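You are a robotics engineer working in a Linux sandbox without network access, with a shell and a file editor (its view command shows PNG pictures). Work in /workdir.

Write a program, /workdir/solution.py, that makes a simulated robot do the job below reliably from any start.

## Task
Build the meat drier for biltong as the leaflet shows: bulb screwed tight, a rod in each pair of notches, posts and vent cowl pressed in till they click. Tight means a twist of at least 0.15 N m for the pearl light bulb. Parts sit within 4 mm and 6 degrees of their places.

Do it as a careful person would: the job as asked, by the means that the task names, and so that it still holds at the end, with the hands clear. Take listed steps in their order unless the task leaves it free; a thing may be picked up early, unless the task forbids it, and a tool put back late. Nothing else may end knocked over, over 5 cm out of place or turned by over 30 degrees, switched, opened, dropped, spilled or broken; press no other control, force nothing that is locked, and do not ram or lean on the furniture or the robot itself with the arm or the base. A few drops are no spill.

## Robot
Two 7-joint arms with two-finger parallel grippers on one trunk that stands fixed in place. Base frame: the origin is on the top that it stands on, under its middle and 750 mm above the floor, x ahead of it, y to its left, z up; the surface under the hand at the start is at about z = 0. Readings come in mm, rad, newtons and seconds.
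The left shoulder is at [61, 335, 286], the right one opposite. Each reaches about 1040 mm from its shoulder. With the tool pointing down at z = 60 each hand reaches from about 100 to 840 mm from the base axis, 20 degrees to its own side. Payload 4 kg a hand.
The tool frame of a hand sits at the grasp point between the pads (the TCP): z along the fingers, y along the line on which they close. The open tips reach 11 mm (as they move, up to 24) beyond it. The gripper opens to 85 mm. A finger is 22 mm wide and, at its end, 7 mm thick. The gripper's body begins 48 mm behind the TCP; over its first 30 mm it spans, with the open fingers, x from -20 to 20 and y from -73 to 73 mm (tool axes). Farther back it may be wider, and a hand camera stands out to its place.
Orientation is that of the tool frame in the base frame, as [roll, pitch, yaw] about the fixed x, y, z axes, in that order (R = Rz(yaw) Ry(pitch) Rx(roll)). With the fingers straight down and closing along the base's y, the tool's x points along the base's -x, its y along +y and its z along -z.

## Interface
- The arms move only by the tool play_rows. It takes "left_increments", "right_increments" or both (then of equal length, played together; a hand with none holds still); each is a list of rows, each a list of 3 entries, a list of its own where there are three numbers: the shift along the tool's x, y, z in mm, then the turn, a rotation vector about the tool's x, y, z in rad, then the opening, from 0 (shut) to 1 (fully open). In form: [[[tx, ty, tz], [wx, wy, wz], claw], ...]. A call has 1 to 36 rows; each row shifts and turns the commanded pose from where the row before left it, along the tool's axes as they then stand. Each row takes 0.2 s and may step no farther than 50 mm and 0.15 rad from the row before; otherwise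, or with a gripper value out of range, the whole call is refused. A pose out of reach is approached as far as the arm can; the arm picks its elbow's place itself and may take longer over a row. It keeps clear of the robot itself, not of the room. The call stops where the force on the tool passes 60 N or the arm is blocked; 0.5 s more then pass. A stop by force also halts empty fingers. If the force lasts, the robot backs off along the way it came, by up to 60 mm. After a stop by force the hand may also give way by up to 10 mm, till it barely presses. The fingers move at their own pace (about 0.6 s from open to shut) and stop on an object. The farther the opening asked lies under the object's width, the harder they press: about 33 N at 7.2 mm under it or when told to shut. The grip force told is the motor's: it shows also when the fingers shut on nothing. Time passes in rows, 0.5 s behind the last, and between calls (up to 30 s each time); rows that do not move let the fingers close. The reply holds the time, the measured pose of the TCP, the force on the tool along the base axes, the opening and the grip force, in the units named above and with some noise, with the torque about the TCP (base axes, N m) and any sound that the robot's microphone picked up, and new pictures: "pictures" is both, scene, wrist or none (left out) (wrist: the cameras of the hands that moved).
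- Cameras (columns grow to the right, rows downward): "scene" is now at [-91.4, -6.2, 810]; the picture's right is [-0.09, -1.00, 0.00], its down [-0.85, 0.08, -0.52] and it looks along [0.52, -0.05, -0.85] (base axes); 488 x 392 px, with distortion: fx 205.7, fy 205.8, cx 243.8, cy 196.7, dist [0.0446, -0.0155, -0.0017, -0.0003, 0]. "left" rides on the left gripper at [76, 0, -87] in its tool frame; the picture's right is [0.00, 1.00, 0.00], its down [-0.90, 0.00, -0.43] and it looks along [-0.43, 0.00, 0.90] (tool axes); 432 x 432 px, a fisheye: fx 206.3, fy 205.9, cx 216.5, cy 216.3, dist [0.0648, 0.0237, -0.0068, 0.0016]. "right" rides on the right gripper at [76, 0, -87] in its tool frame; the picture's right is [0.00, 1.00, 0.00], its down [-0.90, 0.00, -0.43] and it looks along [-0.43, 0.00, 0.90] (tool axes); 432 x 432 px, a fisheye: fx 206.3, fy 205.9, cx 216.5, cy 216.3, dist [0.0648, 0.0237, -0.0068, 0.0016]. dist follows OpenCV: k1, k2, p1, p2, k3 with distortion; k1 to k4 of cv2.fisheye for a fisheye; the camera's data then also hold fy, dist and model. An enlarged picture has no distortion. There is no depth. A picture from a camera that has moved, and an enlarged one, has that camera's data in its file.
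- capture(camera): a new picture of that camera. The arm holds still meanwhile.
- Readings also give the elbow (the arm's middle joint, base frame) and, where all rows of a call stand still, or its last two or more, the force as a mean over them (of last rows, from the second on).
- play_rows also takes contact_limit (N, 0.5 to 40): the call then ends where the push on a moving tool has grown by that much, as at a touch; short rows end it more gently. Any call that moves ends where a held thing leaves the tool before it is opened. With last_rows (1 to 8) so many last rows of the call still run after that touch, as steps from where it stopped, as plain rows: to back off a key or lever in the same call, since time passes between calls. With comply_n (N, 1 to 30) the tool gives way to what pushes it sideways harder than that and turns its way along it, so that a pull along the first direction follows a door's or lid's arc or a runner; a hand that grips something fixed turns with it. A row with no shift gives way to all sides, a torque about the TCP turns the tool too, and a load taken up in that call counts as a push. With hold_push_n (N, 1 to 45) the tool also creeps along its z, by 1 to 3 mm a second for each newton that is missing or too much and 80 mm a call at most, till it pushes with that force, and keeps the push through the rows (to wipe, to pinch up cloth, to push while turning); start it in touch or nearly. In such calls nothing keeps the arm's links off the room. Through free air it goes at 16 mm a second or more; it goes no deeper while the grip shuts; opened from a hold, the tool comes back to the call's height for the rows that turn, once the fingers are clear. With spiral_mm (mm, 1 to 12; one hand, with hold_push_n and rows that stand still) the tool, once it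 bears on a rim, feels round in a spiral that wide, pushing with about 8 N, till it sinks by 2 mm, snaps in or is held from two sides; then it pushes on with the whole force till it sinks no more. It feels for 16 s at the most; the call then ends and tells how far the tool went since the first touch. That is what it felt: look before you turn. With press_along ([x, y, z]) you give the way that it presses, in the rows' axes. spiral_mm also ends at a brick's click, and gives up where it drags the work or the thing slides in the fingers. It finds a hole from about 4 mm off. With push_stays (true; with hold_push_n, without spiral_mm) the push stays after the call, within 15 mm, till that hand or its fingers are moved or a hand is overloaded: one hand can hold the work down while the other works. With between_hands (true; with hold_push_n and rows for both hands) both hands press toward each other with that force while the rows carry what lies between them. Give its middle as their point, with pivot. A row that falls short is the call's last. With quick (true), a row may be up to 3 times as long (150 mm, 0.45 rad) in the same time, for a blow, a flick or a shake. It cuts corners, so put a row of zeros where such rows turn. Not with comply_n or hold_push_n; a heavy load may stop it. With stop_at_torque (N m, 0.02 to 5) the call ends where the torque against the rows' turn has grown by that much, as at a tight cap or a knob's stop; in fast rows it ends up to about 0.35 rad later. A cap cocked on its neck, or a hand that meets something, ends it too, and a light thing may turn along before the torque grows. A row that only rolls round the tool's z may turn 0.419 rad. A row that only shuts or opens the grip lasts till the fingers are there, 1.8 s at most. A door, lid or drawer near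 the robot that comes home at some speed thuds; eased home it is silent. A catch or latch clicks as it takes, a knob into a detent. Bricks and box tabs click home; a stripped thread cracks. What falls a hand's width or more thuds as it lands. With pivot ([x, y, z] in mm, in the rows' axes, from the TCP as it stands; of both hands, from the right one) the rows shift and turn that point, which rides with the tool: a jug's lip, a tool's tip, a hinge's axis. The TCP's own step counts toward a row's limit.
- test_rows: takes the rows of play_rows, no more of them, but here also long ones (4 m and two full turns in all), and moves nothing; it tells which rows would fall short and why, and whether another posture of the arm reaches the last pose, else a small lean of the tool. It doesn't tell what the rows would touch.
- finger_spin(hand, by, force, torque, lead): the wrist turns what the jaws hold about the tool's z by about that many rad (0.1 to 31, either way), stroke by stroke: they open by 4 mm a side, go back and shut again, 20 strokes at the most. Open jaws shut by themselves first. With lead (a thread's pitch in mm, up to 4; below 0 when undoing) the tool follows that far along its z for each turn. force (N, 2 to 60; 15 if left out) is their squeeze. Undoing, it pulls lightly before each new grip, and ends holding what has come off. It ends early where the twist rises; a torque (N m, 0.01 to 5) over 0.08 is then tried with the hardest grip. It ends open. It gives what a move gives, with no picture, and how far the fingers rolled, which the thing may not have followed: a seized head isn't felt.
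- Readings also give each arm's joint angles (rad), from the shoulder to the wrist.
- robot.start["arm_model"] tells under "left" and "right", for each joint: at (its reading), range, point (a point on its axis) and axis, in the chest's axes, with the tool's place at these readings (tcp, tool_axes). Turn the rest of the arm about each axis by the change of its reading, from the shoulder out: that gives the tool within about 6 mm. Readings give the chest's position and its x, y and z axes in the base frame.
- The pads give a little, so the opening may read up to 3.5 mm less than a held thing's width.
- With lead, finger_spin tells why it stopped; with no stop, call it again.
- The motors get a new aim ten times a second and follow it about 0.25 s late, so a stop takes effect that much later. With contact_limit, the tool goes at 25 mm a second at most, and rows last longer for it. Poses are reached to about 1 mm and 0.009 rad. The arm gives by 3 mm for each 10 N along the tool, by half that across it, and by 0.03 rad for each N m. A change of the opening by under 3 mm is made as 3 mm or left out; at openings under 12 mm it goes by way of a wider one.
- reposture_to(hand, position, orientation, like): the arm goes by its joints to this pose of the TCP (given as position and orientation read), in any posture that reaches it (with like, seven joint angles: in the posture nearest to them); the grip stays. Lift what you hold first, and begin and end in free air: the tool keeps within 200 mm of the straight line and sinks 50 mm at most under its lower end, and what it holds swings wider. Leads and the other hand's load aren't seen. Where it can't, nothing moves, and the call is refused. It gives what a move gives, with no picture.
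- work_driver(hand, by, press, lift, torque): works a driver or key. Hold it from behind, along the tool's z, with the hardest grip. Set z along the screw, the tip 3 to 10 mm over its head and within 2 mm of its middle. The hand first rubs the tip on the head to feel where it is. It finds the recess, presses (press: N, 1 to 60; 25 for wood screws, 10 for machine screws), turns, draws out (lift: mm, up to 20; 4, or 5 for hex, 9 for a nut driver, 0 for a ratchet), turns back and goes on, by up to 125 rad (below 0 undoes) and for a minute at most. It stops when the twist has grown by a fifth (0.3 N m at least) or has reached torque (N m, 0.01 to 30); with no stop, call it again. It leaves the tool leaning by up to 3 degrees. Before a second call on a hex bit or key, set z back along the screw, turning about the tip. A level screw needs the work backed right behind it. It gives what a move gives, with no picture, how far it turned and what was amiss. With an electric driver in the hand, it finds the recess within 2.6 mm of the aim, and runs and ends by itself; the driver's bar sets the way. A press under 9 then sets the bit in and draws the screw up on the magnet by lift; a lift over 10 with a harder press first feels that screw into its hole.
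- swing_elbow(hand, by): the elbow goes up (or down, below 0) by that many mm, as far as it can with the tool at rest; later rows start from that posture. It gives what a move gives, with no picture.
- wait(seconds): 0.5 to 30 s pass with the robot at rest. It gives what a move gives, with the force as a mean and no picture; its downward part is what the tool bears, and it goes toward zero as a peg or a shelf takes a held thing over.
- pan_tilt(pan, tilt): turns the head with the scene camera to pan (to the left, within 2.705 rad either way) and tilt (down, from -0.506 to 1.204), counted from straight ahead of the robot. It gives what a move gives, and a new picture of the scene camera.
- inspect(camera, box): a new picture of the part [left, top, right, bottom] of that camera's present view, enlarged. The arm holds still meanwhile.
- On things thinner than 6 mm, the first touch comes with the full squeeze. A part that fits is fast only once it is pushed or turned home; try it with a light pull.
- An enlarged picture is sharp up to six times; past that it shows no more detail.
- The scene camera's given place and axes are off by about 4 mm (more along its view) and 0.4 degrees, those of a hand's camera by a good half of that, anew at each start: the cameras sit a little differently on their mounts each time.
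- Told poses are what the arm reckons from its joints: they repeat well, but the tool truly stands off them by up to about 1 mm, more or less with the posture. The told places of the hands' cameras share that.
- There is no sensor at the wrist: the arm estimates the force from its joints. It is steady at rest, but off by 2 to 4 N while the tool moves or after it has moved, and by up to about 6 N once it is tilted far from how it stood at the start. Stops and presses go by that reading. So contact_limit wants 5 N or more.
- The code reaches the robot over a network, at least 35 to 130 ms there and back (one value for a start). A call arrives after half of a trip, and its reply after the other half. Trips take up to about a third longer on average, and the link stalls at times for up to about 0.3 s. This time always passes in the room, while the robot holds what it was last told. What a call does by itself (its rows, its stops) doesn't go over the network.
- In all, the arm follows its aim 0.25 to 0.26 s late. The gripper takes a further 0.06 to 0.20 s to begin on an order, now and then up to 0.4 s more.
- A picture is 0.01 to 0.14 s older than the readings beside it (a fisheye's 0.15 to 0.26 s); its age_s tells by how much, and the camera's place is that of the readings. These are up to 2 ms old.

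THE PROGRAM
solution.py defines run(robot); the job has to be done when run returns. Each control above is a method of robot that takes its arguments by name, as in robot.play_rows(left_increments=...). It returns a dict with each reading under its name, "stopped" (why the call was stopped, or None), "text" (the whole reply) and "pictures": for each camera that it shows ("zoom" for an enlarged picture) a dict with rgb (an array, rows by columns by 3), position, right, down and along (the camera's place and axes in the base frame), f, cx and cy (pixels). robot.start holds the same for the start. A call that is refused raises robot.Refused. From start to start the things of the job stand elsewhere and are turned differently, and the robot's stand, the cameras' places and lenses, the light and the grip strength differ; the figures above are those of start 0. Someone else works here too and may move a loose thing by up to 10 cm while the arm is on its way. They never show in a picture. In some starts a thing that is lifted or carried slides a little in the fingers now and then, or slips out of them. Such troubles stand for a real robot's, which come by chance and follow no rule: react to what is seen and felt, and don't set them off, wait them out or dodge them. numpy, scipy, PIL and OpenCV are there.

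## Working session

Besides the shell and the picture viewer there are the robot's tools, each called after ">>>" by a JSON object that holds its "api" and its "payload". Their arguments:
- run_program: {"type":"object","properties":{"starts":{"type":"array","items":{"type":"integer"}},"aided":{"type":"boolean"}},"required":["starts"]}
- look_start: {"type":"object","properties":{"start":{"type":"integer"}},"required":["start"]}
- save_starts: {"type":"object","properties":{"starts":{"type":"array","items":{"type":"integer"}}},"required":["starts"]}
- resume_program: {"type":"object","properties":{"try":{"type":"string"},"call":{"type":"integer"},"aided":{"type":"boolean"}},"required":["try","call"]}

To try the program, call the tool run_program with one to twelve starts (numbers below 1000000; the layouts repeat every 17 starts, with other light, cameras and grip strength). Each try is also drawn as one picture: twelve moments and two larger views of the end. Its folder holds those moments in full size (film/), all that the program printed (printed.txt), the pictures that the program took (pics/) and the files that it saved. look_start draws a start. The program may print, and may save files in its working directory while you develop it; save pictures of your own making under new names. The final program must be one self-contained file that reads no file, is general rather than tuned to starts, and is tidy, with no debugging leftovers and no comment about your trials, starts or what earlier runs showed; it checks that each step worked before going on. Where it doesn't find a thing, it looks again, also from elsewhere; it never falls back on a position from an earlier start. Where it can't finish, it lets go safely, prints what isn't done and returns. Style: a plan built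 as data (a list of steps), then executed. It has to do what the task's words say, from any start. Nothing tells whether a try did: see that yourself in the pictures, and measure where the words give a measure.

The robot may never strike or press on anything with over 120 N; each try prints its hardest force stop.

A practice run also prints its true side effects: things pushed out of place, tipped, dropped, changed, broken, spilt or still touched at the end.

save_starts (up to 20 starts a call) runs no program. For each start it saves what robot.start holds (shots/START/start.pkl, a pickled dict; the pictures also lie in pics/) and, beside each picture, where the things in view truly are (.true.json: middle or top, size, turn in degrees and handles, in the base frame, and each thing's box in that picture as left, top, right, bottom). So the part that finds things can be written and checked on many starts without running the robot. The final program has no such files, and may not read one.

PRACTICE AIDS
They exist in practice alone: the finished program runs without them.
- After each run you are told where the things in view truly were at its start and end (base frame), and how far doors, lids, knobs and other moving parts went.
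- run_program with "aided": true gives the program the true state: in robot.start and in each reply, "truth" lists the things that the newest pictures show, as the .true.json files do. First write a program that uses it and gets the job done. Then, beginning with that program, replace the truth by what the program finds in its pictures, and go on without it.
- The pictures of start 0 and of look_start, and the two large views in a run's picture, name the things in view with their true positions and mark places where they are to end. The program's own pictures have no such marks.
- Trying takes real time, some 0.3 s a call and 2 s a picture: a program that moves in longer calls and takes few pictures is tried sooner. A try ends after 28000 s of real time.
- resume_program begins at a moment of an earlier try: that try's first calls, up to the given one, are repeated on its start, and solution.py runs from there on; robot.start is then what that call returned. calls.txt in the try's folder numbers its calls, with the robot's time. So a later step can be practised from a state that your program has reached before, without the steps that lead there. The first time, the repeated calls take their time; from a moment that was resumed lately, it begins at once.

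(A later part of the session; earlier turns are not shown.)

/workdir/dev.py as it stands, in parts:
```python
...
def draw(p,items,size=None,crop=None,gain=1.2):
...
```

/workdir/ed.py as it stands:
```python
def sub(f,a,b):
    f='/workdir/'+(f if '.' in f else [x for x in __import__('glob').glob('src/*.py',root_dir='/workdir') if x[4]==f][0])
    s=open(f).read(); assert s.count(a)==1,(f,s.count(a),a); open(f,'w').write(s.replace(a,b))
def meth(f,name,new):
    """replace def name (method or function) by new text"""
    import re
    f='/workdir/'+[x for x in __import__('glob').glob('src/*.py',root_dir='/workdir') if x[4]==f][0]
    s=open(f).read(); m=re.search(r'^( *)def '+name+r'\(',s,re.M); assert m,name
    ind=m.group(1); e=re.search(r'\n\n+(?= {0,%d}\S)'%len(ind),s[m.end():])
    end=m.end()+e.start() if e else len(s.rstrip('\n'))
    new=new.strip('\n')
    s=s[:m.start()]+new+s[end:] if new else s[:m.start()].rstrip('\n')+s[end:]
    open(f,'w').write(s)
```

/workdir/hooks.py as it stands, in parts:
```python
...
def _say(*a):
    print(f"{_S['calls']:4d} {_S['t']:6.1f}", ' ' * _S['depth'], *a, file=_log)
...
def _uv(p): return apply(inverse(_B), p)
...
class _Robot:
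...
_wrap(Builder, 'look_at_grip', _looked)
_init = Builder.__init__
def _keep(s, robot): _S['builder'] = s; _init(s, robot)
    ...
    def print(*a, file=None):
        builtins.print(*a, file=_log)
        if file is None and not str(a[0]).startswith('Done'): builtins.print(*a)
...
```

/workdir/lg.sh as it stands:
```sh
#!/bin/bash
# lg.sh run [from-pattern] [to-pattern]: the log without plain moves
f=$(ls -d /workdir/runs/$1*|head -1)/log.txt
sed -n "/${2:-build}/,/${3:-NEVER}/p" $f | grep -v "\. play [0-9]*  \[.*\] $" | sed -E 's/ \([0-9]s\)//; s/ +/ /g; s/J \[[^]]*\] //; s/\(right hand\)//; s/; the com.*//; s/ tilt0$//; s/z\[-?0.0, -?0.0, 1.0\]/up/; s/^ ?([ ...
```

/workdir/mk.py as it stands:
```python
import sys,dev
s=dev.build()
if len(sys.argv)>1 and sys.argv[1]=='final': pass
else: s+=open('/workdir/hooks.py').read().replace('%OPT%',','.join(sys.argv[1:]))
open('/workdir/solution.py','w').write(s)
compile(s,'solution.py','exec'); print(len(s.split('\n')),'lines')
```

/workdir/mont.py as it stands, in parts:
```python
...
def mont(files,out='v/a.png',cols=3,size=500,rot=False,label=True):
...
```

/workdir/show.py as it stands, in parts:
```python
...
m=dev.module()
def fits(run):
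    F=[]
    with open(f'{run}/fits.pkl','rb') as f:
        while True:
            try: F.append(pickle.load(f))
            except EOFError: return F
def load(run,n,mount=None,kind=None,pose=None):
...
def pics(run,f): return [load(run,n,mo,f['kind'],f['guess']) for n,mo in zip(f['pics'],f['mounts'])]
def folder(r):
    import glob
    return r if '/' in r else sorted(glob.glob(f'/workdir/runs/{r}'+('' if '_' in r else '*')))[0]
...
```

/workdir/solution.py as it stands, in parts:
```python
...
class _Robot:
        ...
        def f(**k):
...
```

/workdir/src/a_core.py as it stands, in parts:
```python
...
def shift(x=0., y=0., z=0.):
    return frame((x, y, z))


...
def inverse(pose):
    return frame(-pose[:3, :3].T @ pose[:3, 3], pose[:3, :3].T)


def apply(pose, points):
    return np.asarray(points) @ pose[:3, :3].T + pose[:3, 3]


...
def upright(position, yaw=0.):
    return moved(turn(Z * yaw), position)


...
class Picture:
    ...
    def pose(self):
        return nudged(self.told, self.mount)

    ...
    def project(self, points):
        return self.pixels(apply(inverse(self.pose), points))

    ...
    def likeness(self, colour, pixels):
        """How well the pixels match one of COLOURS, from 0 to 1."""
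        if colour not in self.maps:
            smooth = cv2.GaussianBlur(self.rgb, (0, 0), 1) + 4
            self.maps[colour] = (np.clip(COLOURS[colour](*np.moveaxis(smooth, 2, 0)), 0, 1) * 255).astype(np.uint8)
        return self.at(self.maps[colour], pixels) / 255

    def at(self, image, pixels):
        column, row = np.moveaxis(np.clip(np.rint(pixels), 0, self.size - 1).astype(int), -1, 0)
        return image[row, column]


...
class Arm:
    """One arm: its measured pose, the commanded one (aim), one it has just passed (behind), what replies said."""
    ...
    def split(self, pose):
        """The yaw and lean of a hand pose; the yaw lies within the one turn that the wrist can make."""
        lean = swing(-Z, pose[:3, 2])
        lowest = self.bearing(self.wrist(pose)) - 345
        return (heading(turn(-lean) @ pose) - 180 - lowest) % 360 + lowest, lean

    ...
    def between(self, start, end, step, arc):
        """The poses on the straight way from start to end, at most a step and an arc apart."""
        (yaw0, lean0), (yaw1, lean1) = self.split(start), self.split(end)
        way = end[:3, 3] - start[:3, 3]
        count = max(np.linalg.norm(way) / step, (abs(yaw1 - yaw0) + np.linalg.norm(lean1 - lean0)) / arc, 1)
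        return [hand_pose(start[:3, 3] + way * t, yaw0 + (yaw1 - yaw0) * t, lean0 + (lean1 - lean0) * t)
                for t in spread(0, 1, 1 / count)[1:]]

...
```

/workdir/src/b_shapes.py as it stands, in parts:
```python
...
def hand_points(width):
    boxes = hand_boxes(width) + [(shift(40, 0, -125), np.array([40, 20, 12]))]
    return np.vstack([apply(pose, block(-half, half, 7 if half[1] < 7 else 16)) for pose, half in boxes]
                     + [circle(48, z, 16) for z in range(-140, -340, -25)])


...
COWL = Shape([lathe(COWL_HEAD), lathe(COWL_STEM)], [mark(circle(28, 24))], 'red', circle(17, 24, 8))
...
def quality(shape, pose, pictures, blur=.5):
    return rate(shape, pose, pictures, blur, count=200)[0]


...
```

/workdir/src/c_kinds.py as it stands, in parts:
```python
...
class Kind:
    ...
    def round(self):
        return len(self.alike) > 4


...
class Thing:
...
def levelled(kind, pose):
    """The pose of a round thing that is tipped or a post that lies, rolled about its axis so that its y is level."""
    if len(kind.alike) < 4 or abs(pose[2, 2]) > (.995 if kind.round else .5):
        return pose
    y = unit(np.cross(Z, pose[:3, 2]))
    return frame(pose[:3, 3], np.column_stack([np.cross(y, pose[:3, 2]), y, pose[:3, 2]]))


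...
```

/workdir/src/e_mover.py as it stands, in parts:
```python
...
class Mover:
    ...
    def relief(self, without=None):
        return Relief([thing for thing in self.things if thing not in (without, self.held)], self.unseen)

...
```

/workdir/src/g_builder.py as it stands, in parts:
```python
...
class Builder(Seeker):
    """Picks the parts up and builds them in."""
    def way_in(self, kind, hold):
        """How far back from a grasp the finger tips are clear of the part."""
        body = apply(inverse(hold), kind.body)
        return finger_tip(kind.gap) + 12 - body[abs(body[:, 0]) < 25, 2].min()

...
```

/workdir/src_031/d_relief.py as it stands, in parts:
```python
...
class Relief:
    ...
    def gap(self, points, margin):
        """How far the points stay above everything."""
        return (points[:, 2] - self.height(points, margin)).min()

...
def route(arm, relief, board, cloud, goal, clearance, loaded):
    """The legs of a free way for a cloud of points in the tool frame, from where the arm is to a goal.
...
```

```bash
cd /workdir; ./lg.sh 035_start34 "< seek" | cut -c1-150 | grep -v "^[0-9]* \. play.*cl': 20" | grep -v "< fit" | head -70
```

```text
126 < seek (18s)
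126 < choose [inf, 0.0, 0.0, 0.0]
126 > put_aside 
126 < choose [2.1, 22.0, 0.0, 0.0]
126 < choose [3.4, 22.0, 0.0, 0.0]
126 < choose [inf, 0.0, 0.0, 0.0]
126 < choose [inf, 0.0, 0.0, 0.0]
126 > pick 
127 MOVED end panel [221.7 60.7 111. ] -> [228.1 60. 111. ]
132 . play 4 {'cl': 10} [150.1 -36.8 45.3] w39.7 F [0, 1, 1] 
134 . play 4 {'cl': 10} [150.4 -37.1 85.8] w20.0 F [0, 3, -1] 
136 < look_at_grip check_grip grip [30. 0.8 24.1] [-0.2 90.2 0.1] ERR[-1.9 -1. -0.6] tilt90
137 . play 30 {'cl': 10} [-205.3 59.2 89.8] w20.0 F [0, 1, -3] 
139 < look_at_grip check_grip grip [29.9 0.5 23.6] [ 0. 89.4 -0.1] ERR[-1.3 -1.2 1.9] tilt90
140 . play 6 {'cl': 10} [-244.9 97.6 75.8] w20.0 F [0, 2, -1] 
142 < look_at_grip check_grip grip [29.9 0.7 24. ] [-0. 89.9 -0.1] ERR[-1.4 -1.2 0.4] tilt90
144 . play 12 {'cl': 7} [-245.4 97.2 48.6] w20.0 F [0, 2, 1] stopped in row 9 : TOUCH
144 > release 
150 < choose [inf, 0.0, 0.0, 0.0]
150 > put_aside 
150 < choose [1.6, 14.0, 0.0, 0.0]
150 < choose [inf, 0.0, 0.0, 0.0]
150 < choose [2.5, 14.0, 0.0, 0.0]
150 < choose [2.1, 14.0, 0.0, 0.0]
150 > pick 
156 . play 4 {'cl': 10} [-360.6 83.5 47.4] w40.3 F [0, 2, 0] 
158 . play 3 {'cl': 10} [-361.2 82.6 79.7] w20.0 F [0, 3, -2] 
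160 < look_at_grip check_grip grip [144.6 0.1 23.2] [-0. 90.3 -0. ] ERR[-0.9 -0.8 1.2] tilt90
161 . play 16 {'cl': 10} [-214.9 31.7 78.4] w20.0 F [1, 1, -2] 
163 < look_at_grip check_grip grip [144.5 0.6 24.1] [-0. 90.1 0. ] ERR[-0.9 -0.9 0.2] tilt90
165 . play 11 {'cl': 7} [-214.9 33.2 68.8] w20.0 F [1, 2, 1] stopped in row 5 : TOUCH
165 > release 
171 < choose [4.3, 16.0, 0.0, 2.0]
171 > pick 
177 . play 7 {'cl': 10} [-205.3 33.9 42.4] w40.3 F [1, 1, 1] 
178 > bring 
179 . play 7 {'cl': 10} [-205.3 33.7 158.2] w20.0 F [2, 2, -2] 
181 < look_at_grip check_grip SLID grip [97.1 0.2 63.8] [ 0. 56.6 -0. ] ERR[-19. -3. -2.1] tilt94
182 . play 24 {'cl': 10} [-182.4 10.4 169.5] w19.5 F [0, 1, -2] 
184 < look_at_grip check_grip SLID grip [117.5 0.3 46.4] [ 0. 66.8 -0.2] ERR[ 1.4 -1.3 8.2] tilt14
185 . play 2 {'cl': 10} [-182.2 10.8 179.5] w19.5 F [1, 2, -3] 
187 < look_at_grip check_grip SLID grip [125.7 0. 45.2] [ 0. 71.1 -0.2] ERR[-1.1 -0.6 0.2] tilt14
188 . play 14 {'cl': 10} [-88.3 7.6 179.1] w19.5 F [0, 2, -3] 
188 > insert 
192 < look_at_grip check_grip grip [125.3 0.2 44.1] [-0. 71.1 -0.2] ERR[-0.9 -0.4 1.3]
196 . play 9 {'cl': 7} [-88.2 6.9 157.3] w19.5 F [2, 3, -1] stopped in row 9 : TOUCH
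196 < insert height 2.8
196 > release 
202 < standing 1.6
202 > push_home 
205 . play 7 {'cl': 7} [-90.9 6.7 265.3] w0.0 F [0, 1, -1] stopped in row 7 : TOUCH
206 . play 9 {'hold_push_n': 35} [-90.7 5.7 264.1] w0.0 F [-7, -1, 36] heard: snap
207 < push_home True
211 < standing 0.3
211 < build DONE press in post 1 miss [0.1 0.5 0.3] tilt 0.1 (30s)
Done: press in post 1
211 > build ==================== 3 press in post 2 real 171s
215 < choose [0.1, 0.0, 2.0, 2.0]
215 > pick 
220 . play 13 {'cl': 10} [ 285.9 -124.8 186.8] w40.0 F [1, 2, -1] 
221 > bring 
222 . play 3 {'cl': 10} [ 286. -124.7 224.6] w20.0 F [1, 1, -2] 
224 < look_at_grip check_grip grip [ 0.1 1. 175. ] [-0.1 0. 0.1] ERR[-0.2 -1.3 0.6]
225 . play 23 {'cl': 10} [150.4 22.6 228.8] w20.0 F [1, 1, -3] 
227 < look_at_grip check_grip grip [ -0.4 1.1 175.3] [-0.1 0. 0. ] ERR[-1.3 -0.5 0.5]
228 . play 19 {'cl': 10} [-90.2 127.2 223.1] w20.0 F [1, 2, -3] 
228 > insert 
232 < look_at_grip check_grip grip [ -0.4 0.9 175.2] [-0.1 -0.2 -0.1] ERR[-0.8 -0.4 0.8]
235 . play 9 {'cl': 7} [-89.1 126.9 199.4] w20.0 F [2, 3, -1] stopped in row 9 : TOUCH
235 < insert height 2.3
```

```bash
cd /workdir; python3 mk.py
```

```text
1820 lines
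```

>>> {"api": "run_program", "payload": {"starts": [39,44,47,50,51,58], "aided": true}}

```text
start 39: the program ran to its end; ended at 1304 s after 675 calls; force stops 0; side effects: none; picture: runs/036_start39/film.png
truly, at the start (base frame, mm): bulb guard middle [608.0, -405.0, 59.0], turned 45.0 degrees; end panel middle [285.0, 19.0, 111.0], turned 135.0 degrees; clear side pane middle [203.0, 101.0, 111.0], turned 135.0 degrees; end panel middle [246.0, 58.0, 111.0], turned 135.0 degrees; clear side pane middle [161.0, 143.0, 111.0], turned 135.0 degrees; hanging rod middle [527.0, -52.0, 28.0], turned 135.0 degrees; hanging rod middle [557.0, -22.0, 28.0], turned 135.0 degrees; hanging rod middle [587.0, 7.0, 28.0], turned 135.0 degrees; drier lid middle [732.0, -272.0, 29.0], turned 135.0 degrees; pearl light bulb middle [569.0, -352.0, 31.0], turned -94.0 degrees; corner post middle [410.0, 156.0, 121.0], turned 135.0 degrees; corner post middle [370.0, 195.0, 121.0], turned 135.0 degrees; corner post middle [331.0, 235.0, 121.0], turned 135.0 degrees; corner post middle [291.0, 274.0, 121.0], turned 135.0 degrees; vent cowl middle [740.0, -483.0, 22.0], turned -52.0 degrees; meat drier leaflet middle [436.0, -474.0, 133.0], turned 140.0 degrees
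truly, at the end (base frame, mm): bulb guard middle [438.0, -141.0, 87.0], turned 36.0 degrees; end panel middle [501.0, -206.0, 139.0], turned 134.0 degrees; clear side pane middle [481.0, -100.0, 139.0], turned -136.0 degrees; end panel middle [375.0, -77.0, 139.0], turned 134.0 degrees; clear side pane middle [395.0, -183.0, 139.0], turned -136.0 degrees; hanging rod middle [414.0, -164.0, 218.0], turned 134.0 degrees; hanging rod middle [437.0, -142.0, 218.0], turned 134.0 degrees; hanging rod middle [460.0, -119.0, 218.0], turned 134.0 degrees; drier lid middle [438.0, -141.0, 248.0], turned 134.0 degrees; pearl light bulb middle [438.0, -141.0, 83.0], turned -131.0 degrees; corner post middle [332.0, -119.0, 131.0], turned 134.0 degrees; corner post middle [418.0, -35.0, 131.0], turned 134.0 degrees; corner post middle [458.0, -248.0, 131.0], turned 135.0 degrees; corner post middle [544.0, -164.0, 131.0], turned 135.0 degrees; vent cowl middle [438.0, -141.0, 270.0], turned -49.0 degrees; drier base middle [438.0, -141.0, 40.0], turned 134.0 degrees
real 1114s cpu 180s calls 675 pics 294 mem 288

start 44: the program ran to its end; ended at 1256 s after 648 calls; force stops 0; side effects: none; picture: runs/036_start44/film.png
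truly, at the start (base frame, mm): bulb guard middle [569.0, -293.0, 59.0], turned -34.0 degrees; end panel middle [285.0, 19.0, 111.0], turned 135.0 degrees; clear side pane middle [203.0, 101.0, 111.0], turned 135.0 degrees; end panel middle [246.0, 58.0, 111.0], turned 135.0 degrees; clear side pane middle [161.0, 143.0, 111.0], turned 135.0 degrees; hanging rod middle [527.0, -52.0, 28.0], turned 135.0 degrees; hanging rod middle [557.0, -22.0, 28.0], turned 135.0 degrees; hanging rod middle [587.0, 7.0, 28.0], turned 135.0 degrees; drier lid middle [732.0, -272.0, 29.0], turned 135.0 degrees; pearl light bulb middle [732.0, -487.0, 24.0], turned 83.0 degrees; corner post middle [410.0, 156.0, 121.0], turned 135.0 degrees; corner post middle [370.0, 195.0, 121.0], turned 135.0 degrees; corner post middle [331.0, 235.0, 121.0], turned 135.0 degrees; corner post middle [291.0, 274.0, 121.0], turned 135.0 degrees; vent cowl middle [636.0, -372.0, 28.0], turned -19.0 degrees; meat drier leaflet middle [454.0, -465.0, 133.0], turned 131.0 degrees
truly, at the end (base frame, mm): bulb guard middle [439.0, -140.0, 87.0], turned -34.0 degrees; end panel middle [375.0, -75.0, 139.0], turned 135.0 degrees; clear side pane middle [396.0, -182.0, 139.0], turned -135.0 degrees; end panel middle [502.0, -204.0, 139.0], turned 135.0 degrees; clear side pane middle [480.0, -98.0, 139.0], turned -135.0 degrees; hanging rod middle [461.0, -117.0, 218.0], turned 135.0 degrees; hanging rod middle [439.0, -139.0, 218.0], turned 135.0 degrees; hanging rod middle [416.0, -163.0, 218.0], turned 135.0 degrees; drier lid middle [439.0, -140.0, 248.0], turned 135.0 degrees; pearl light bulb middle [438.0, -140.0, 83.0], turned 141.0 degrees; corner post middle [544.0, -162.0, 131.0], turned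 134.0 degrees; corner post middle [459.0, -247.0, 131.0], turned 135.0 degrees; corner post middle [417.0, -34.0, 131.0], turned 135.0 degrees; corner post middle [332.0, -119.0, 131.0], turned 135.0 degrees; vent cowl middle [439.0, -140.0, 270.0], turned -17.0 degrees; drier base middle [438.0, -140.0, 40.0], turned 135.0 degrees
real 1022s cpu 157s calls 648 pics 296 mem 314

start 47: the program ran to its end; ended at 1192 s after 620 calls; force stops 0; side effects: none; picture: runs/036_start47/film.png
truly, at the start (base frame, mm): bulb guard middle [613.0, -406.0, 59.0], turned 142.0 degrees; end panel middle [285.0, 19.0, 111.0], turned 135.0 degrees; clear side pane middle [203.0, 101.0, 111.0], turned 135.0 degrees; end panel middle [246.0, 58.0, 111.0], turned 135.0 degrees; clear side pane middle [161.0, 143.0, 111.0], turned 135.0 degrees; hanging rod middle [527.0, -52.0, 28.0], turned 135.0 degrees; hanging rod middle [557.0, -22.0, 28.0], turned 135.0 degrees; hanging rod middle [587.0, 7.0, 28.0], turned 135.0 degrees; drier lid middle [704.0, -259.0, 29.0], turned -28.0 degrees; pearl light bulb middle [527.0, -314.0, 47.0], turned 135.0 degrees; corner post middle [410.0, 156.0, 121.0], turned 135.0 degrees; corner post middle [370.0, 195.0, 121.0], turned 135.0 degrees; corner post middle [331.0, 235.0, 121.0], turned 135.0 degrees; corner post middle [291.0, 274.0, 121.0], turned 135.0 degrees; vent cowl middle [767.0, -463.0, 16.0], turned -57.0 degrees; meat drier leaflet middle [430.0, -464.0, 133.0], turned 127.0 degrees
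truly, at the end (base frame, mm): bulb guard middle [439.0, -141.0, 87.0], turned 139.0 degrees; end panel middle [376.0, -77.0, 139.0], turned 135.0 degrees; clear side pane middle [395.0, -183.0, 139.0], turned -135.0 degrees; end panel middle [502.0, -204.0, 139.0], turned 135.0 degrees; clear side pane middle [482.0, -100.0, 139.0], turned -136.0 degrees; hanging rod middle [461.0, -118.0, 218.0], turned 135.0 degrees; hanging rod middle [440.0, -140.0, 218.0], turned 135.0 degrees; hanging rod middle [417.0, -162.0, 218.0], turned 135.0 degrees; drier lid middle [439.0, -141.0, 248.0], turned -45.0 degrees; pearl light bulb middle [438.0, -141.0, 83.0], turned 137.0 degrees; corner post middle [545.0, -163.0, 131.0], turned 135.0 degrees; corner post middle [459.0, -247.0, 131.0], turned 135.0 degrees; corner post middle [418.0, -35.0, 131.0], turned 135.0 degrees; corner post middle [333.0, -119.0, 131.0], turned 135.0 degrees; vent cowl middle [439.0, -141.0, 270.0], turned -56.0 degrees; drier base middle [438.0, -141.0, 40.0], turned 135.0 degrees
real 992s cpu 142s calls 620 pics 277 mem 287

start 50: the program ran to its end; ended at 1277 s after 631 calls; force stops 1, the hardest at 60 N; side effects: none; picture: runs/036_start50/film.png
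truly, at the start (base frame, mm): bulb guard middle [634.0, -363.0, 59.0], turned 68.0 degrees; end panel middle [285.0, 19.0, 111.0], turned 135.0 degrees; clear side pane middle [203.0, 101.0, 111.0], turned 135.0 degrees; end panel middle [246.0, 58.0, 111.0], turned 135.0 degrees; clear side pane middle [161.0, 143.0, 111.0], turned 135.0 degrees; hanging rod middle [527.0, -52.0, 28.0], turned 135.0 degrees; hanging rod middle [557.0, -23.0, 28.0], turned 135.0 degrees; hanging rod middle [587.0, 7.0, 28.0], turned 135.0 degrees; drier lid middle [732.0, -272.0, 29.0], turned 135.0 degrees; pearl light bulb middle [529.0, -257.0, 31.0], turned 97.0 degrees; corner post middle [410.0, 156.0, 121.0], turned 135.0 degrees; corner post middle [371.0, 195.0, 121.0], turned 135.0 degrees; corner post middle [331.0, 235.0, 121.0], turned 135.0 degrees; corner post middle [291.0, 274.0, 121.0], turned 135.0 degrees; vent cowl middle [694.0, -467.0, 28.0], turned 151.0 degrees; drier board middle [484.0, -95.0, 18.0], turned 135.0 degrees
truly, at the end (base frame, mm): bulb guard middle [440.0, -140.0, 87.0], turned 68.0 degrees; end panel middle [377.0, -76.0, 139.0], turned 135.0 degrees; clear side pane middle [397.0, -183.0, 139.0], turned -135.0 degrees; end panel middle [503.0, -204.0, 139.0], turned 135.0 degrees; clear side pane middle [482.0, -98.0, 139.0], turned -136.0 degrees; hanging rod middle [462.0, -118.0, 218.0], turned 134.0 degrees; hanging rod middle [441.0, -140.0, 218.0], turned 134.0 degrees; hanging rod middle [418.0, -162.0, 218.0], turned 134.0 degrees; drier lid middle [440.0, -141.0, 248.0], turned 134.0 degrees; pearl light bulb middle [439.0, -141.0, 83.0], turned 109.0 degrees; corner post middle [545.0, -163.0, 131.0], turned 134.0 degrees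; corner post middle [460.0, -247.0, 131.0], turned 134.0 degrees; corner post middle [419.0, -35.0, 131.0], turned 135.0 degrees; corner post middle [334.0, -119.0, 131.0], turned 134.0 degrees; vent cowl middle [440.0, -141.0, 270.0], turned 150.0 degrees; drier base middle [439.0, -141.0, 40.0], turned 135.0 degrees
slide in end panel 1: the end panel has slid in the fingers
lay rod 2 in its notches: the arm was stopped: stopped in row 24 (right hand): the force on the tool passed its limit at 60 N (the readings are from after the stop); the commanded pose is now the measured one
real 997s cpu 139s calls 630 pics 273 mem 288

start 51: the program ran to its end; ended at 1211 s after 628 calls; force stops 0; side effects: none; picture: runs/036_start51/film.png
truly, at the start (base frame, mm): bulb guard middle [598.0, -371.0, 59.0], turned 135.0 degrees; end panel middle [285.0, 19.0, 111.0], turned 135.0 degrees; clear side pane middle [203.0, 101.0, 111.0], turned 135.0 degrees; end panel middle [246.0, 58.0, 111.0], turned 135.0 degrees; clear side pane middle [161.0, 143.0, 111.0], turned 135.0 degrees; hanging rod middle [527.0, -52.0, 28.0], turned 135.0 degrees; hanging rod middle [557.0, -22.0, 28.0], turned 135.0 degrees; hanging rod middle [587.0, 7.0, 28.0], turned 135.0 degrees; drier lid middle [775.0, -280.0, 29.0], turned 153.0 degrees; pearl light bulb middle [527.0, -314.0, 47.0], turned 135.0 degrees; corner post middle [410.0, 156.0, 121.0], turned 135.0 degrees; corner post middle [370.0, 195.0, 121.0], turned 135.0 degrees; corner post middle [331.0, 235.0, 121.0], turned 135.0 degrees; corner post middle [291.0, 274.0, 121.0], turned 135.0 degrees; vent cowl middle [699.0, -482.0, 28.0], turned 77.0 degrees; meat drier leaflet middle [421.0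, -469.0, 133.0], turned 127.0 degrees
truly, at the end (base frame, mm): bulb guard middle [439.0, -141.0, 87.0], turned 136.0 degrees; end panel middle [375.0, -76.0, 139.0], turned 135.0 degrees; clear side pane middle [396.0, -183.0, 139.0], turned 45.0 degrees; end panel middle [503.0, -204.0, 139.0], turned 135.0 degrees; clear side pane middle [482.0, -99.0, 139.0], turned 45.0 degrees; hanging rod middle [460.0, -117.0, 218.0], turned 135.0 degrees; hanging rod middle [438.0, -138.0, 218.0], turned 135.0 degrees; hanging rod middle [418.0, -163.0, 218.0], turned 135.0 degrees; drier lid middle [439.0, -140.0, 248.0], turned 135.0 degrees; pearl light bulb middle [439.0, -141.0, 83.0], turned 138.0 degrees; corner post middle [545.0, -162.0, 131.0], turned 135.0 degrees; corner post middle [460.0, -247.0, 131.0], turned 135.0 degrees; corner post middle [417.0, -35.0, 131.0], turned 135.0 degrees; corner post middle [333.0, -120.0, 131.0], turned 135.0 degrees; vent cowl middle [439.0, -140.0, 270.0], turned 72.0 degrees; drier base middle [439.0, -141.0, 40.0], turned 135.0 degrees
real 1001s cpu 142s calls 627 pics 272 mem 287

start 58: the program ran to its end; ended at 1309 s after 671 calls; force stops 0; side effects: none; picture: runs/036_start58/film.png
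truly, at the start (base frame, mm): bulb guard middle [614.0, -359.0, 59.0], turned -66.0 degrees; end panel middle [285.0, 19.0, 111.0], turned 135.0 degrees; clear side pane middle [203.0, 101.0, 111.0], turned 135.0 degrees; end panel middle [246.0, 58.0, 111.0], turned 135.0 degrees; clear side pane middle [161.0, 143.0, 111.0], turned 135.0 degrees; hanging rod middle [527.0, -52.0, 28.0], turned 135.0 degrees; hanging rod middle [557.0, -22.0, 28.0], turned 135.0 degrees; hanging rod middle [587.0, 7.0, 28.0], turned 135.0 degrees; drier lid middle [732.0, -272.0, 29.0], turned 135.0 degrees; pearl light bulb middle [527.0, -314.0, 47.0], turned 135.0 degrees; corner post middle [410.0, 156.0, 121.0], turned 135.0 degrees; corner post middle [370.0, 195.0, 121.0], turned 135.0 degrees; corner post middle [331.0, 235.0, 121.0], turned 135.0 degrees; corner post middle [291.0, 274.0, 121.0], turned 135.0 degrees; vent cowl middle [691.0, -464.0, 28.0], turned -1.0 degrees; meat drier leaflet middle [424.0, -454.0, 133.0], turned 133.0 degrees
truly, at the end (base frame, mm): bulb guard middle [438.0, -141.0, 87.0], turned -67.0 degrees; end panel middle [375.0, -76.0, 139.0], turned 135.0 degrees; clear side pane middle [396.0, -184.0, 139.0], turned 45.0 degrees; end panel middle [503.0, -203.0, 139.0], turned 135.0 degrees; clear side pane middle [482.0, -98.0, 139.0], turned 45.0 degrees; hanging rod middle [461.0, -117.0, 218.0], turned 135.0 degrees; hanging rod middle [440.0, -139.0, 218.0], turned 135.0 degrees; hanging rod middle [417.0, -162.0, 218.0], turned 135.0 degrees; drier lid middle [438.0, -141.0, 248.0], turned 135.0 degrees; pearl light bulb middle [439.0, -141.0, 83.0], turned 134.0 degrees; corner post middle [545.0, -162.0, 131.0], turned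 135.0 degrees; corner post middle [460.0, -247.0, 131.0], turned 135.0 degrees; corner post middle [417.0, -35.0, 131.0], turned 135.0 degrees; corner post middle [333.0, -120.0, 131.0], turned 136.0 degrees; vent cowl middle [438.0, -141.0, 271.0], turned 31.0 degrees
Stopped, because the cowl is nowhere to be seen. Not done: press in the vent cowl
real 1135s cpu 228s calls 670 pics 314 mem 288
```

```bash
cd /workdir; python3 rep.py 036 600; grep -n -B14 -A8 "the arm was stopped" runs/036_start50/log.txt | sed -E 's/ +/ /g' | cut -c1-190
```

```text
036_start39 done 15 0:aside,repick | 1:slid | 5:reach | 14:seek,aside,repick,E[-4,2,1],E[-4,2,0],slid
036_start44 done 15 0:aside,slid,MOVED panel,repick
036_start47 done 15 0:slid | 8:E[-5,1,3],E[-6,1,3],E[-5,-1,4],E[-5,0,2],slid,E[-3,0,-3] | 9:E[0,0,4] | 14:aside,repick
036_start50 done 15 0:slid | 5:reach | 6:slid,"the end panel has slid in the fingers",repick | 8:E[0,1,5] | 11:FORCE,"the force on the tool passed its limit at 60 N (the readings",repick
036_start51 done 15 0:slid | 2:again | 8:slid,E[0,0,4] | 9:E[1,3,0],E[3,0,0],E[4,-1,0],E[4,0,0]
036_start58 done 14 0:slid | 14:seek,Stopped, because the cowl is nowhere to be seen. Not done: p
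732- 489 992.1 < fit #273 ROD q0.00 [-1.4 34.2 16.2] z[1.0, -0.01, -0.0] h-295.9 ERR[ -1.1 136.2 -11.8] tilt15 (0s)
733- 489 992.1 < fit #274 FRAME q0.59 [-1.5 64.5 40.1] z[-0.0, 0.0, 1.0] h-0.5 ERR[-1.2 -0.4 14.1] tilt0 (0s)
734- 489 992.1 < fit #275 ROD q0.57 [ -1.2 34.3 217.3] z[1.0, -0.01, -0.0] h-159.3 ERR[-0.9 0.5 -0.7] tilt1 (0s)
735- 489 992.1 < fit #276 ROD q0.49 [ -1. 33.6 224.8] z[1.0, -0.01, -0.0] h-96.7 ERR[-0.7 -0.2 6.8] tilt1 (0s)
736- 489 992.1 < standing -0.8 (0s)
737- 489 992.1 < build DONE lay rod 1 in its notches miss [-0.3 0.5 -0.8] tilt 0.1 (3s)
738-Done: lay rod 1 in its notches
739- 489 992.1 > build ==================== 11 lay rod 2 in its notches real 819s
740- 490 996.1 . play 13 [116.8 -54.4 275.5] w18.5 F [1, 0, 1] J [0.6, 0.5, -0.2, 1.2, 0.1, 1.4, -0.1] 
741- 492 1001.9 . play 24 [-139.4 -13.9 268.6] w18.5 F [1, 2, 0] J [0.0, 0.7, -0.3, 1.0, 0.1, 1.5, 1.0] 
742- 493 1001.9 < fit #277 ROD q0.65 [ -1.1 -102.4 27.7] z[1.0, -0.0, 0.0] h-82.9 ERR[-0.8 -0.5 -0.3] tilt15 (0s)
743- 493 1001.9 < choose [1.1, 0.0, 24.0, 24.0] (0s)
744- 493 1001.9 > pick 
745- 494 1007.8 . play 35 [-166.9 -42.9 98.3] w18.5 F [1, 0, 3] J [0.0, 0.9, -0.5, 1.2, 0.4, 1.1, 1.8] stopped in row 24 (right hand): the force on the tool passed its limit at 60 N (the rea
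746:lay rod 2 in its notches: the arm was stopped: stopped in row 24 (right hand): the force on the tool passed its limit at 60 N (the readings are from after the stop); the commanded pose i
747- 494 1007.8 > recover 
748- 495 1010.8 . play 7 {'contact_limit': 15} [-166.9 -42.9 158.4] w18.5 F [0, 0, -3] J [0.0, 0.8, -0.5, 1.1, 0.4, 1.2, 1.9] 
749- 496 1016.4 . play 24 [ 15.5 -124.1 305.6] w18.5 F [-2, 1, 0] J [0.7, 0.8, -0.3, 0.7, 0.6, 1.7, 1.5] 
750- 498 1019.2 . play 9 [-161.8 -82.7 255.8] w18.5 F [-1, 1, 0] J [0.0, 1.0, -0.6, 0.5, 0.1, 1.8, 2.0] 
751- 499 1019.2 < fit #278 ROD q0.66 [ -0.9 -102.5 26.7] z[1.0, -0.0, -0.0] h-35.3 ERR[-0.7 -0.5 -1.3] tilt15 (0s)
752- 499 1019.2 < fit #279 ROD q0.59 [ -1. -101.6 16.2] z[1.0, -0.0, 0.03] h-177.2 ERR[ -0.7 0.4 -11.8] tilt15 (0s)
753- 499 1019.2 < choose [1.0, 0.0, 24.0, 24.0] (0s)
754- 499 1019.2 > pick 
```

```bash
cd /workdir; ./lg.sh 036_start58 "= 14 " | cut -c1-150 | grep -v "^[0-9]* \. play.*cl': 20" | sed -n '1,3p;12,44p'
```

```text
565 > build ==================== 14 press in the vent cowl real 925s
569 < fit #328 COWL q0.74 [-406.8 115.5 11.6] z[-0.0, -0.01, 1.0] h-135.1 ERR[ 0. 0.2 -0.4]
569 < choose [0.0, 0.0, 13.0, 4.0]
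579 < look_at_grip check_grip grip [ 0.1 -0.4 33.2] [ 0.1 1. -0. ] ERR[-0.2 -0.5 1. ]
580 . play 28 {'cl': 10} [-225.1 70.1 293.9] w55.6 F [0, 1, -1] 
582 < fit #333 COWL q0.58 [-224.1 70.5 260.3] up h-299.9 ERR[ 1. -0.1 0.3] tilt1
582 < fit #334 COWL q0.58 [-224.1 70.5 260.2] up h-299.8 ERR[ 1. -0.1 0.2] tilt1
582 < fit #335 COWL q0.58 [-224.1 70.5 260.3] up h-299.9 ERR[ 1. -0.1 0.3] tilt1
582 < look_at_grip check_grip grip [-0.7 -0.7 33.6] [0.2 0.1 0.1] ERR[ 1. -0.1 0.3] tilt1
583 . play 9 {'cl': 10} [-100.6 70.2 309.9] w55.6 F [1, 1, -1] 
585 < fit #336 COWL q0.58 [-99.9 70.7 276.3] up h-299.8 ERR[0.8 0.1 0.3] tilt1
585 < fit #337 COWL q0.58 [-99.8 70.7 276.3] up h-299.8 ERR[0.8 0.1 0.3] tilt1
585 < fit #338 COWL q0.57 [-99.8 70.7 276.3] up h-299.8 ERR[0.8 0.1 0.3] tilt1
585 < look_at_grip check_grip grip [-0.7 -0.5 33.6] [0.1 0. 0. ] ERR[0.8 0.1 0.3] tilt1
586 . play 9 {'cl': 10} [ 0.4 65.1 303.2] w55.6 F [1, 1, 1] 
586 > insert 
588 < fit #339 TOP q0.39 [-0.4 65. 40.2] up h-0.0 ERR[-0.1 0.1 14.2]
590 < fit #340 COWL q0.62 [ 0.9 65.3 269.7] z[0.0, 0.01, 1.0] h-299.8 ERR[ 0.5 -0.2 0.7] tilt1
590 < fit #341 COWL q0.62 [ 0.9 65.3 269.7] z[0.0, 0.01, 1.0] h-299.8 ERR[ 0.5 -0.2 0.7] tilt1
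590 < fit #342 COWL q0.63 [ 1. 65.2 269.7] z[-0.0, 0.01, 1.0] h-299.7 ERR[ 0.6 -0.2 0.7] tilt1
590 < look_at_grip check_grip grip [-0.3 -0.4 33.5] [ 0.3 0.8 -0. ] ERR[ 0.5 -0.2 0.7] tilt1
594 . play 9 {'cl': 7} [ -1.1 64.6 288.9] w55.6 F [1, 2, 1] stopped in row 9 : TOUCH
594 < insert height 0.6
595 . play 9 {'hold_push_n': 25} [ -1.8 63.1 275.2] w54.8 F [0, 0, 16] 
595 < press False height -13.1
595 > release 
601 < fit #343 COWL q0.46 [ -1.1 66.1 252.9] z[-0.05, -0.02, 1.0] h-303.3 ERR[-1.7 0.8 -2.1]
601 < fit #344 COWL q0.00 [-1.4 63.3 12.3] z[0.01, 0.01, 1.0] h-300.3 ERR[ -1. -1.4 -242.7]
602 < fit #345 BASE q0.57 [-0.8 64.4 40.2] up h0.2 ERR[-0.5 -0.5 14.2]
602 < fit #346 BASE q0.24 [-103.1 93.1 40.2] up h0.6 ERR[-102.9 28.2 14.2]
602 < fit #347 BASE q0.38 [-34. 94.6 40.2] up h1.6 ERR[-33.8 29.7 14.2]
602 > seek cowl
608 < fit #348 COWL q0.51 [ 93.4 110.6 39.4] z[-0.08, 0.02, 1.0] h-135.4 ERR[ 92.4 46. -215.6]
608 < fit #349 COWL q0.00 [-63.2 101.6 40.4] z[0.01, 0.01, 1.0] h-135.3 ERR[ -62.8 36.8 -214.6]
608 < fit #350 COWL q0.06 [-23.1 227.3 -0.4] z[-0.05, -0.11, 0.99] h-134.9 ERR[ -23.6 160.7 -255.5]
608 < fit #351 COWL q0.56 [-64.4 64.4 41.4] z[-0.07, -0.19, 0.98] h-134.0 ERR[ -65.3 -3.6 -213.9]
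```

```bash
cd /workdir; python3 show.py 036_start58 343; cp v/a.png v/b.png; python3 - <<'E'
import cv2
from show import *
F=fits('/workdir/runs/036_start58'); P=pics('/workdir/runs/036_start58',F[343])
import dev
ims=[dev.draw(p,[],450) for p in P]+[dev.draw(p,[(m.COWL,F[343]['pose'])],450) for p in P]
mont.mont(ims,cols=4,size=450)
print([round(m.quality(m.COWL,F[343]['pose'],[p]),2) for p in P], [p.likeness('red',p.project(m.apply(F[343]['pose'],m.COWL.spots))).round(2) for p in P],[p.at(p.rgb,p.project(m.apply(F[343]['pose'],m.COWL.spots))).tolist() for p in P])
E
grep -h "fit #[0-9]* COWL q" runs/03[16]*/log.txt | awk '$1>44' | grep -E " 25[3-6]\.[0-9]*\]" | sed -E 's/.* q(-?[0-9.]+) .*/\1/' | sort -n | tr '\n' ' '
```

```text
[np.float64(0.61), np.float64(0.32)] [array([1. , 1. , 1. , 1. , 0.9, 1. , 1. , 1. ]), array([1.  , 1.  , 1.  , 0.71, 1.  , 1.  , 1.  , 1.  ])] [[[108.0, 41.0, 38.0], [126.0, 55.0, 52.0], [135.0, 68.0, 67.0], [138.0, 74.0, 74.0], [132.0, 74.0, 75.0], [111.0, 44.0, 41.0], [99.0, 35.0, 31.0], [98.0, 35.0, 31.0]], [[120.0, 42.0, 36.0], [136.0, 57.0, 54.0], [150.0, 80.0, 80.0], [153.0, 89.0, 89.0], [133.0, 51.0, 46.0], [123.0, 43.0, 36.0], [111.0, 37.0, 31.0], [111.0, 37.0, 31.0]]]
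0.52 0.54 0.61 0.62 0.62 0.62 0.64 0.64 0.64 0.64 0.64 0.64 0.64 0.65 0.65 0.65 0.65 0.65 0.66 0.66 0.66 0.66 0.66 0.66 0.66 0.66 0.66 0.66 0.66 0.66 0.67 0.67 0.67 0.67 0.67 0.67 0.67 0.67 0.67 0.67 0.67 0.68 0.68 0.68 0.68 0.69 
```

View /workdir/v/a.png

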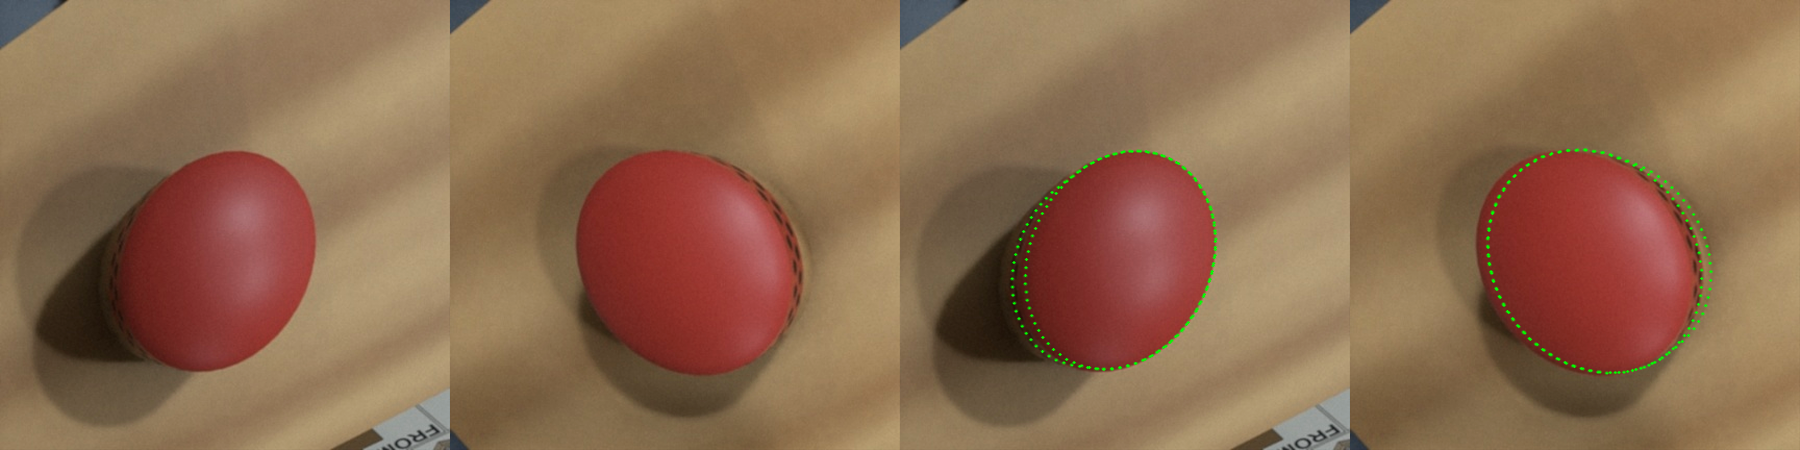

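```bash
cd /workdir; cat > t26.py <<'E'
from show import *
import types
np.set_printoptions(precision=0,suppress=True,linewidth=200)
run=folder(sys.argv[1]); st=pickle.load(open(f'{run}/state{int(sys.argv[2]):02d}.pkl','rb'))
F=fits(run); f=F[int(sys.argv[3])]; p=load(run,f['pics'][-1])
K={x.name:x for x in m.__dict__.values() if isinstance(x,m.Kind)}
b=m.Builder(types.SimpleNamespace(start=st['start'])); b.things=[m.Thing(K[n],ps,s) for n,ps,s in st['things']]; b.board,b.base=b.things[:2]; b.unseen=0
b.arm.aim=b.arm.pose=p.tool; b.arm.opening=st['opening']
I=m.inverse(m.upright((484.7,-94.9,0),135))
part=next(t for t in b.things if t.kind.name==f['kind'] and t.seat is None); part.pose=m.levelled(part.kind,f['pose'])@part.kind.alike[int(sys.argv[4])]
hold=part.kind.grasps[0]; goal=part.pose@hold@m.shift(0,0,-b.way_in(part.kind,hold))
cloud=m.hand_points(18); relief=b.relief()
way=sum(m.route(b.arm,relief,b.board.pose,cloud,goal,15,False),[])
poses=[b.arm.aim]
for g in way: poses+=b.arm.between(poses[-1],g,40,8)
for i,q in enumerate(poses): print(i,m.apply(I,q[:3,3]),'yaw %.0f'%b.arm.split(q)[0],'gap %.0f'%relief.gap(m.apply(q,cloud),9),end=' | ')
print([(t.kind.name,m.apply(I,t.middle)) for t in b.things if t.seat is None])
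E
python3 t26.py 036_start50 11 277 24; ls runs/036_start50/film
```

```text
0 [-139.  -14.  269.] yaw -106 gap 42 | 1 [-139.  -14.  252.] yaw -106 gap 26 | 2 [-145.  -20.  252.] yaw -106 gap 36 | 3 [-145.  -20.  236.] yaw -106 gap 20 | 4 [-156.  -20.  236.] yaw -106 gap 50 | 5 [-156.  -20.  218.] yaw -106 gap 32 | 6 [-168.  -20.  218.] yaw -106 gap 162 | 7 [-168.  -20.  181.] yaw -106 gap 125 | 8 [-168.  -20.  145.] yaw -106 gap 88 | 9 [-168.  -20.  108.] yaw -106 gap 52 | 10 [-168.  -20.   71.] yaw -106 gap 15 | 11 [-190.  -20.   71.] yaw -106 gap 15 | 12 [-190.  -53.   71.] yaw -106 gap 15 | 13 [-179.  -65.   71.] yaw -106 gap 15 | 14 [-179.  -65.   71.] yaw -106 gap 15 | 15 [-179.  -65.   71.] yaw -99 gap 15 | 16 [-179.  -65.   71.] yaw -92 gap 16 | 17 [-179.  -65.   71.] yaw -85 gap 16 | 18 [-179.  -65.   71.] yaw -79 gap 17 | 19 [-179.  -65.   71.] yaw -72 gap 17 | 20 [-179.  -65.   71.] yaw -65 gap 17 | 21 [-179.  -65.   71.] yaw -58 gap 17 | 22 [-179.  -65.   71.] yaw -52 gap 18 | 23 [-179.  -65.   71.] yaw -45 gap 18 | 24 [-179.  -65.   71.] yaw -45 gap 18 | 25 [-151.  -87.   71.] yaw -45 gap 35 | 26 [-122. -110.   71.] yaw -45 gap 15 | 27 [ -83. -108.   71.] yaw -45 gap 15 | 28 [ -43. -106.   71.] yaw -45 gap 15 | 29 [  -4. -104.   71.] yaw -45 gap 15 | 30 [  -1. -102.   71.] yaw -45 gap 15 | 31 [  -1. -102.   68.] yaw -45 gap 12 | [('board', array([-1.,  0., 12.])), ('base', array([-1., 64., 26.])), ('leaflet', array([-261.,  263.,  136.])), ('lid', array([-301.,  -49.,   29.])), ('cowl', array([-411.,  116.,   29.])), ('ring', array([-186.,  126.,   28.])), ('rod', array([  -1., -102.,   28.])), ('rod', array([  -1., -144.,   28.]))]
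00_0s.png
01_21s.png
02_92s.png
03_123s.png
04_164s.png
05_285s.png
06_411s.png
07_516s.png
08_649s.png
09_814s.png
10_1118s.png
11_1277s.png
```

```bash
cd /workdir; python3 - <<'E'
from ed import *
sub('hooks.py',"""_init = Builder.__init__""","""_go = Arm.go
def _going(s, *goals, **k):
    start = s.aim; r = _go(s, *goals, **k)
    if r and 'passed its limit' in str(r):
        _say('WAY', [(np.round(_uv(g[:3, 3])).tolist(), round(s.split(g)[0])) for g in (start,) + goals], s.reply['text'])
    return r
Arm.go = _going
_init = Builder.__init__""")
E
python3 mk.py "resume='/workdir/runs/036_start50/state11.pkl'" until=12; sed -n 488,495p runs/036_start50/calls.txt
```

```text
1827 lines
488 992.1 s play_rows
489 992.2 s inspect
490 996.1 s play_rows
491 996.2 s inspect
492 1001.9 s play_rows
493 1002.0 s inspect
494 1007.8 s play_rows
495 1010.8 s play_rows
```

>>> {"api": "resume_program", "payload": {"try": "036_start50", "call": 489, "aided": true}}

```text
start 50: the program ran to its end; ended at 1055 s after 33 calls; force stops 0; side effects: none; picture: runs/037_start50/film.png
truly, at the start (base frame, mm): bulb guard middle [634.0, -363.0, 59.0], turned 68.0 degrees; end panel middle [285.0, 19.0, 111.0], turned 135.0 degrees; clear side pane middle [203.0, 101.0, 111.0], turned 135.0 degrees; end panel middle [246.0, 58.0, 111.0], turned 135.0 degrees; clear side pane middle [161.0, 143.0, 111.0], turned 135.0 degrees; hanging rod middle [527.0, -52.0, 28.0], turned 135.0 degrees; hanging rod middle [557.0, -23.0, 28.0], turned 135.0 degrees; hanging rod middle [587.0, 7.0, 28.0], turned 135.0 degrees; drier lid middle [732.0, -272.0, 29.0], turned 135.0 degrees; pearl light bulb middle [529.0, -257.0, 31.0], turned 97.0 degrees; corner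 post middle [410.0, 156.0, 121.0], turned 135.0 degrees; corner post middle [371.0, 195.0, 121.0], turned 135.0 degrees; corner post middle [331.0, 235.0, 121.0], turned 135.0 degrees; corner post middle [291.0, 274.0, 121.0], turned 135.0 degrees; vent cowl middle [694.0, -467.0, 28.0], turned 151.0 degrees; drier board middle [484.0, -95.0, 18.0], turned 135.0 degrees
truly, at the end (base frame, mm): bulb guard middle [440.0, -140.0, 87.0], turned 68.0 degrees; end panel middle [375.0, -77.0, 139.0], turned 135.0 degrees; clear side pane middle [398.0, -183.0, 139.0], turned -135.0 degrees; end panel middle [501.0, -205.0, 139.0], turned 135.0 degrees; clear side pane middle [483.0, -99.0, 139.0], turned -135.0 degrees; hanging rod middle [461.0, -119.0, 218.0], turned 134.0 degrees; hanging rod middle [440.0, -141.0, 218.0], turned 134.0 degrees; hanging rod middle [587.0, 7.0, 28.0], turned 135.0 degrees; drier lid middle [732.0, -272.0, 29.0], turned 135.0 degrees; pearl light bulb middle [439.0, -141.0, 83.0], turned 109.0 degrees; corner post middle [545.0, -163.0, 131.0], turned 134.0 degrees; corner post middle [460.0, -247.0, 131.0], turned 134.0 degrees; corner post middle [419.0, -35.0, 131.0], turned 135.0 degrees; corner post middle [334.0, -119.0, 131.0], turned 134.0 degrees; vent cowl middle [694.0, -467.0, 28.0], turned 151.0 degrees; meat drier leaflet middle [467.0, -480.0, 133.0], turned 136.0 degrees
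real 541s cpu 5s calls 522 pics 13 mem 198
```

```bash
cd /workdir; head -20 runs/037_start50/log.txt | sed -E 's/ +/ /g' | cut -c1-900
```

```text
 490 993.2 . wait 0 {'seconds': 0.5} [-100.6 140.1 462.2] w18.5 F [-1, 1, 1] J [-0.0, 0.3, -0.1, 1.0, -0.1, 1.9, 0.7] 
Done: screw in the bulb
Done: set the guard over the bulb
Done: press in post 1
Done: press in post 2
Done: press in post 3
Done: press in post 4
Done: slide in end panel 1
Done: slide in end panel 2
Done: slide in clear pane 1
Done: slide in clear pane 2
Done: lay rod 1 in its notches
 490 993.2 > build ==================== 11 lay rod 2 in its notches real 498s
 491 996.7 . play 13 [116.5 -55.4 275.9] w18.5 F [0, 0, 0] J [0.6, 0.5, -0.2, 1.2, 0.1, 1.4, -0.1] 
 493 1002.3 . play 23 [-139.8 -13.4 268.3] w18.5 F [1, 2, 0] J [0.0, 0.7, -0.4, 1.0, 0.1, 1.5, 1.0] 
 494 1002.3 < fit #0 ROD q0.64 [ -1. -102.4 27.7] z[1.0, -0.0, 0.0] h-70.6 ERR[-0.7 -0.5 -0.3] tilt15 (0s)
 494 1002.3 < choose [1.1, 0.0, 24.0, 24.0] (0s)
 494 1002.3 > pick 
 495 1010.4 . play 35 [ -0.1 -103.2 69.1] w18.5 F [1, 0, 1] J [0.3, 0.9, -0.4, 1.3, 0.4, 1.0, 1.5] 
 496 1011.4 . play 2 [ -0.1 -103.2 69.1] w18.5 F [1, 0, 1] J [0.3, 0.9, -0.4, 1.3, 0.4, 1.0, 1.5] 
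```

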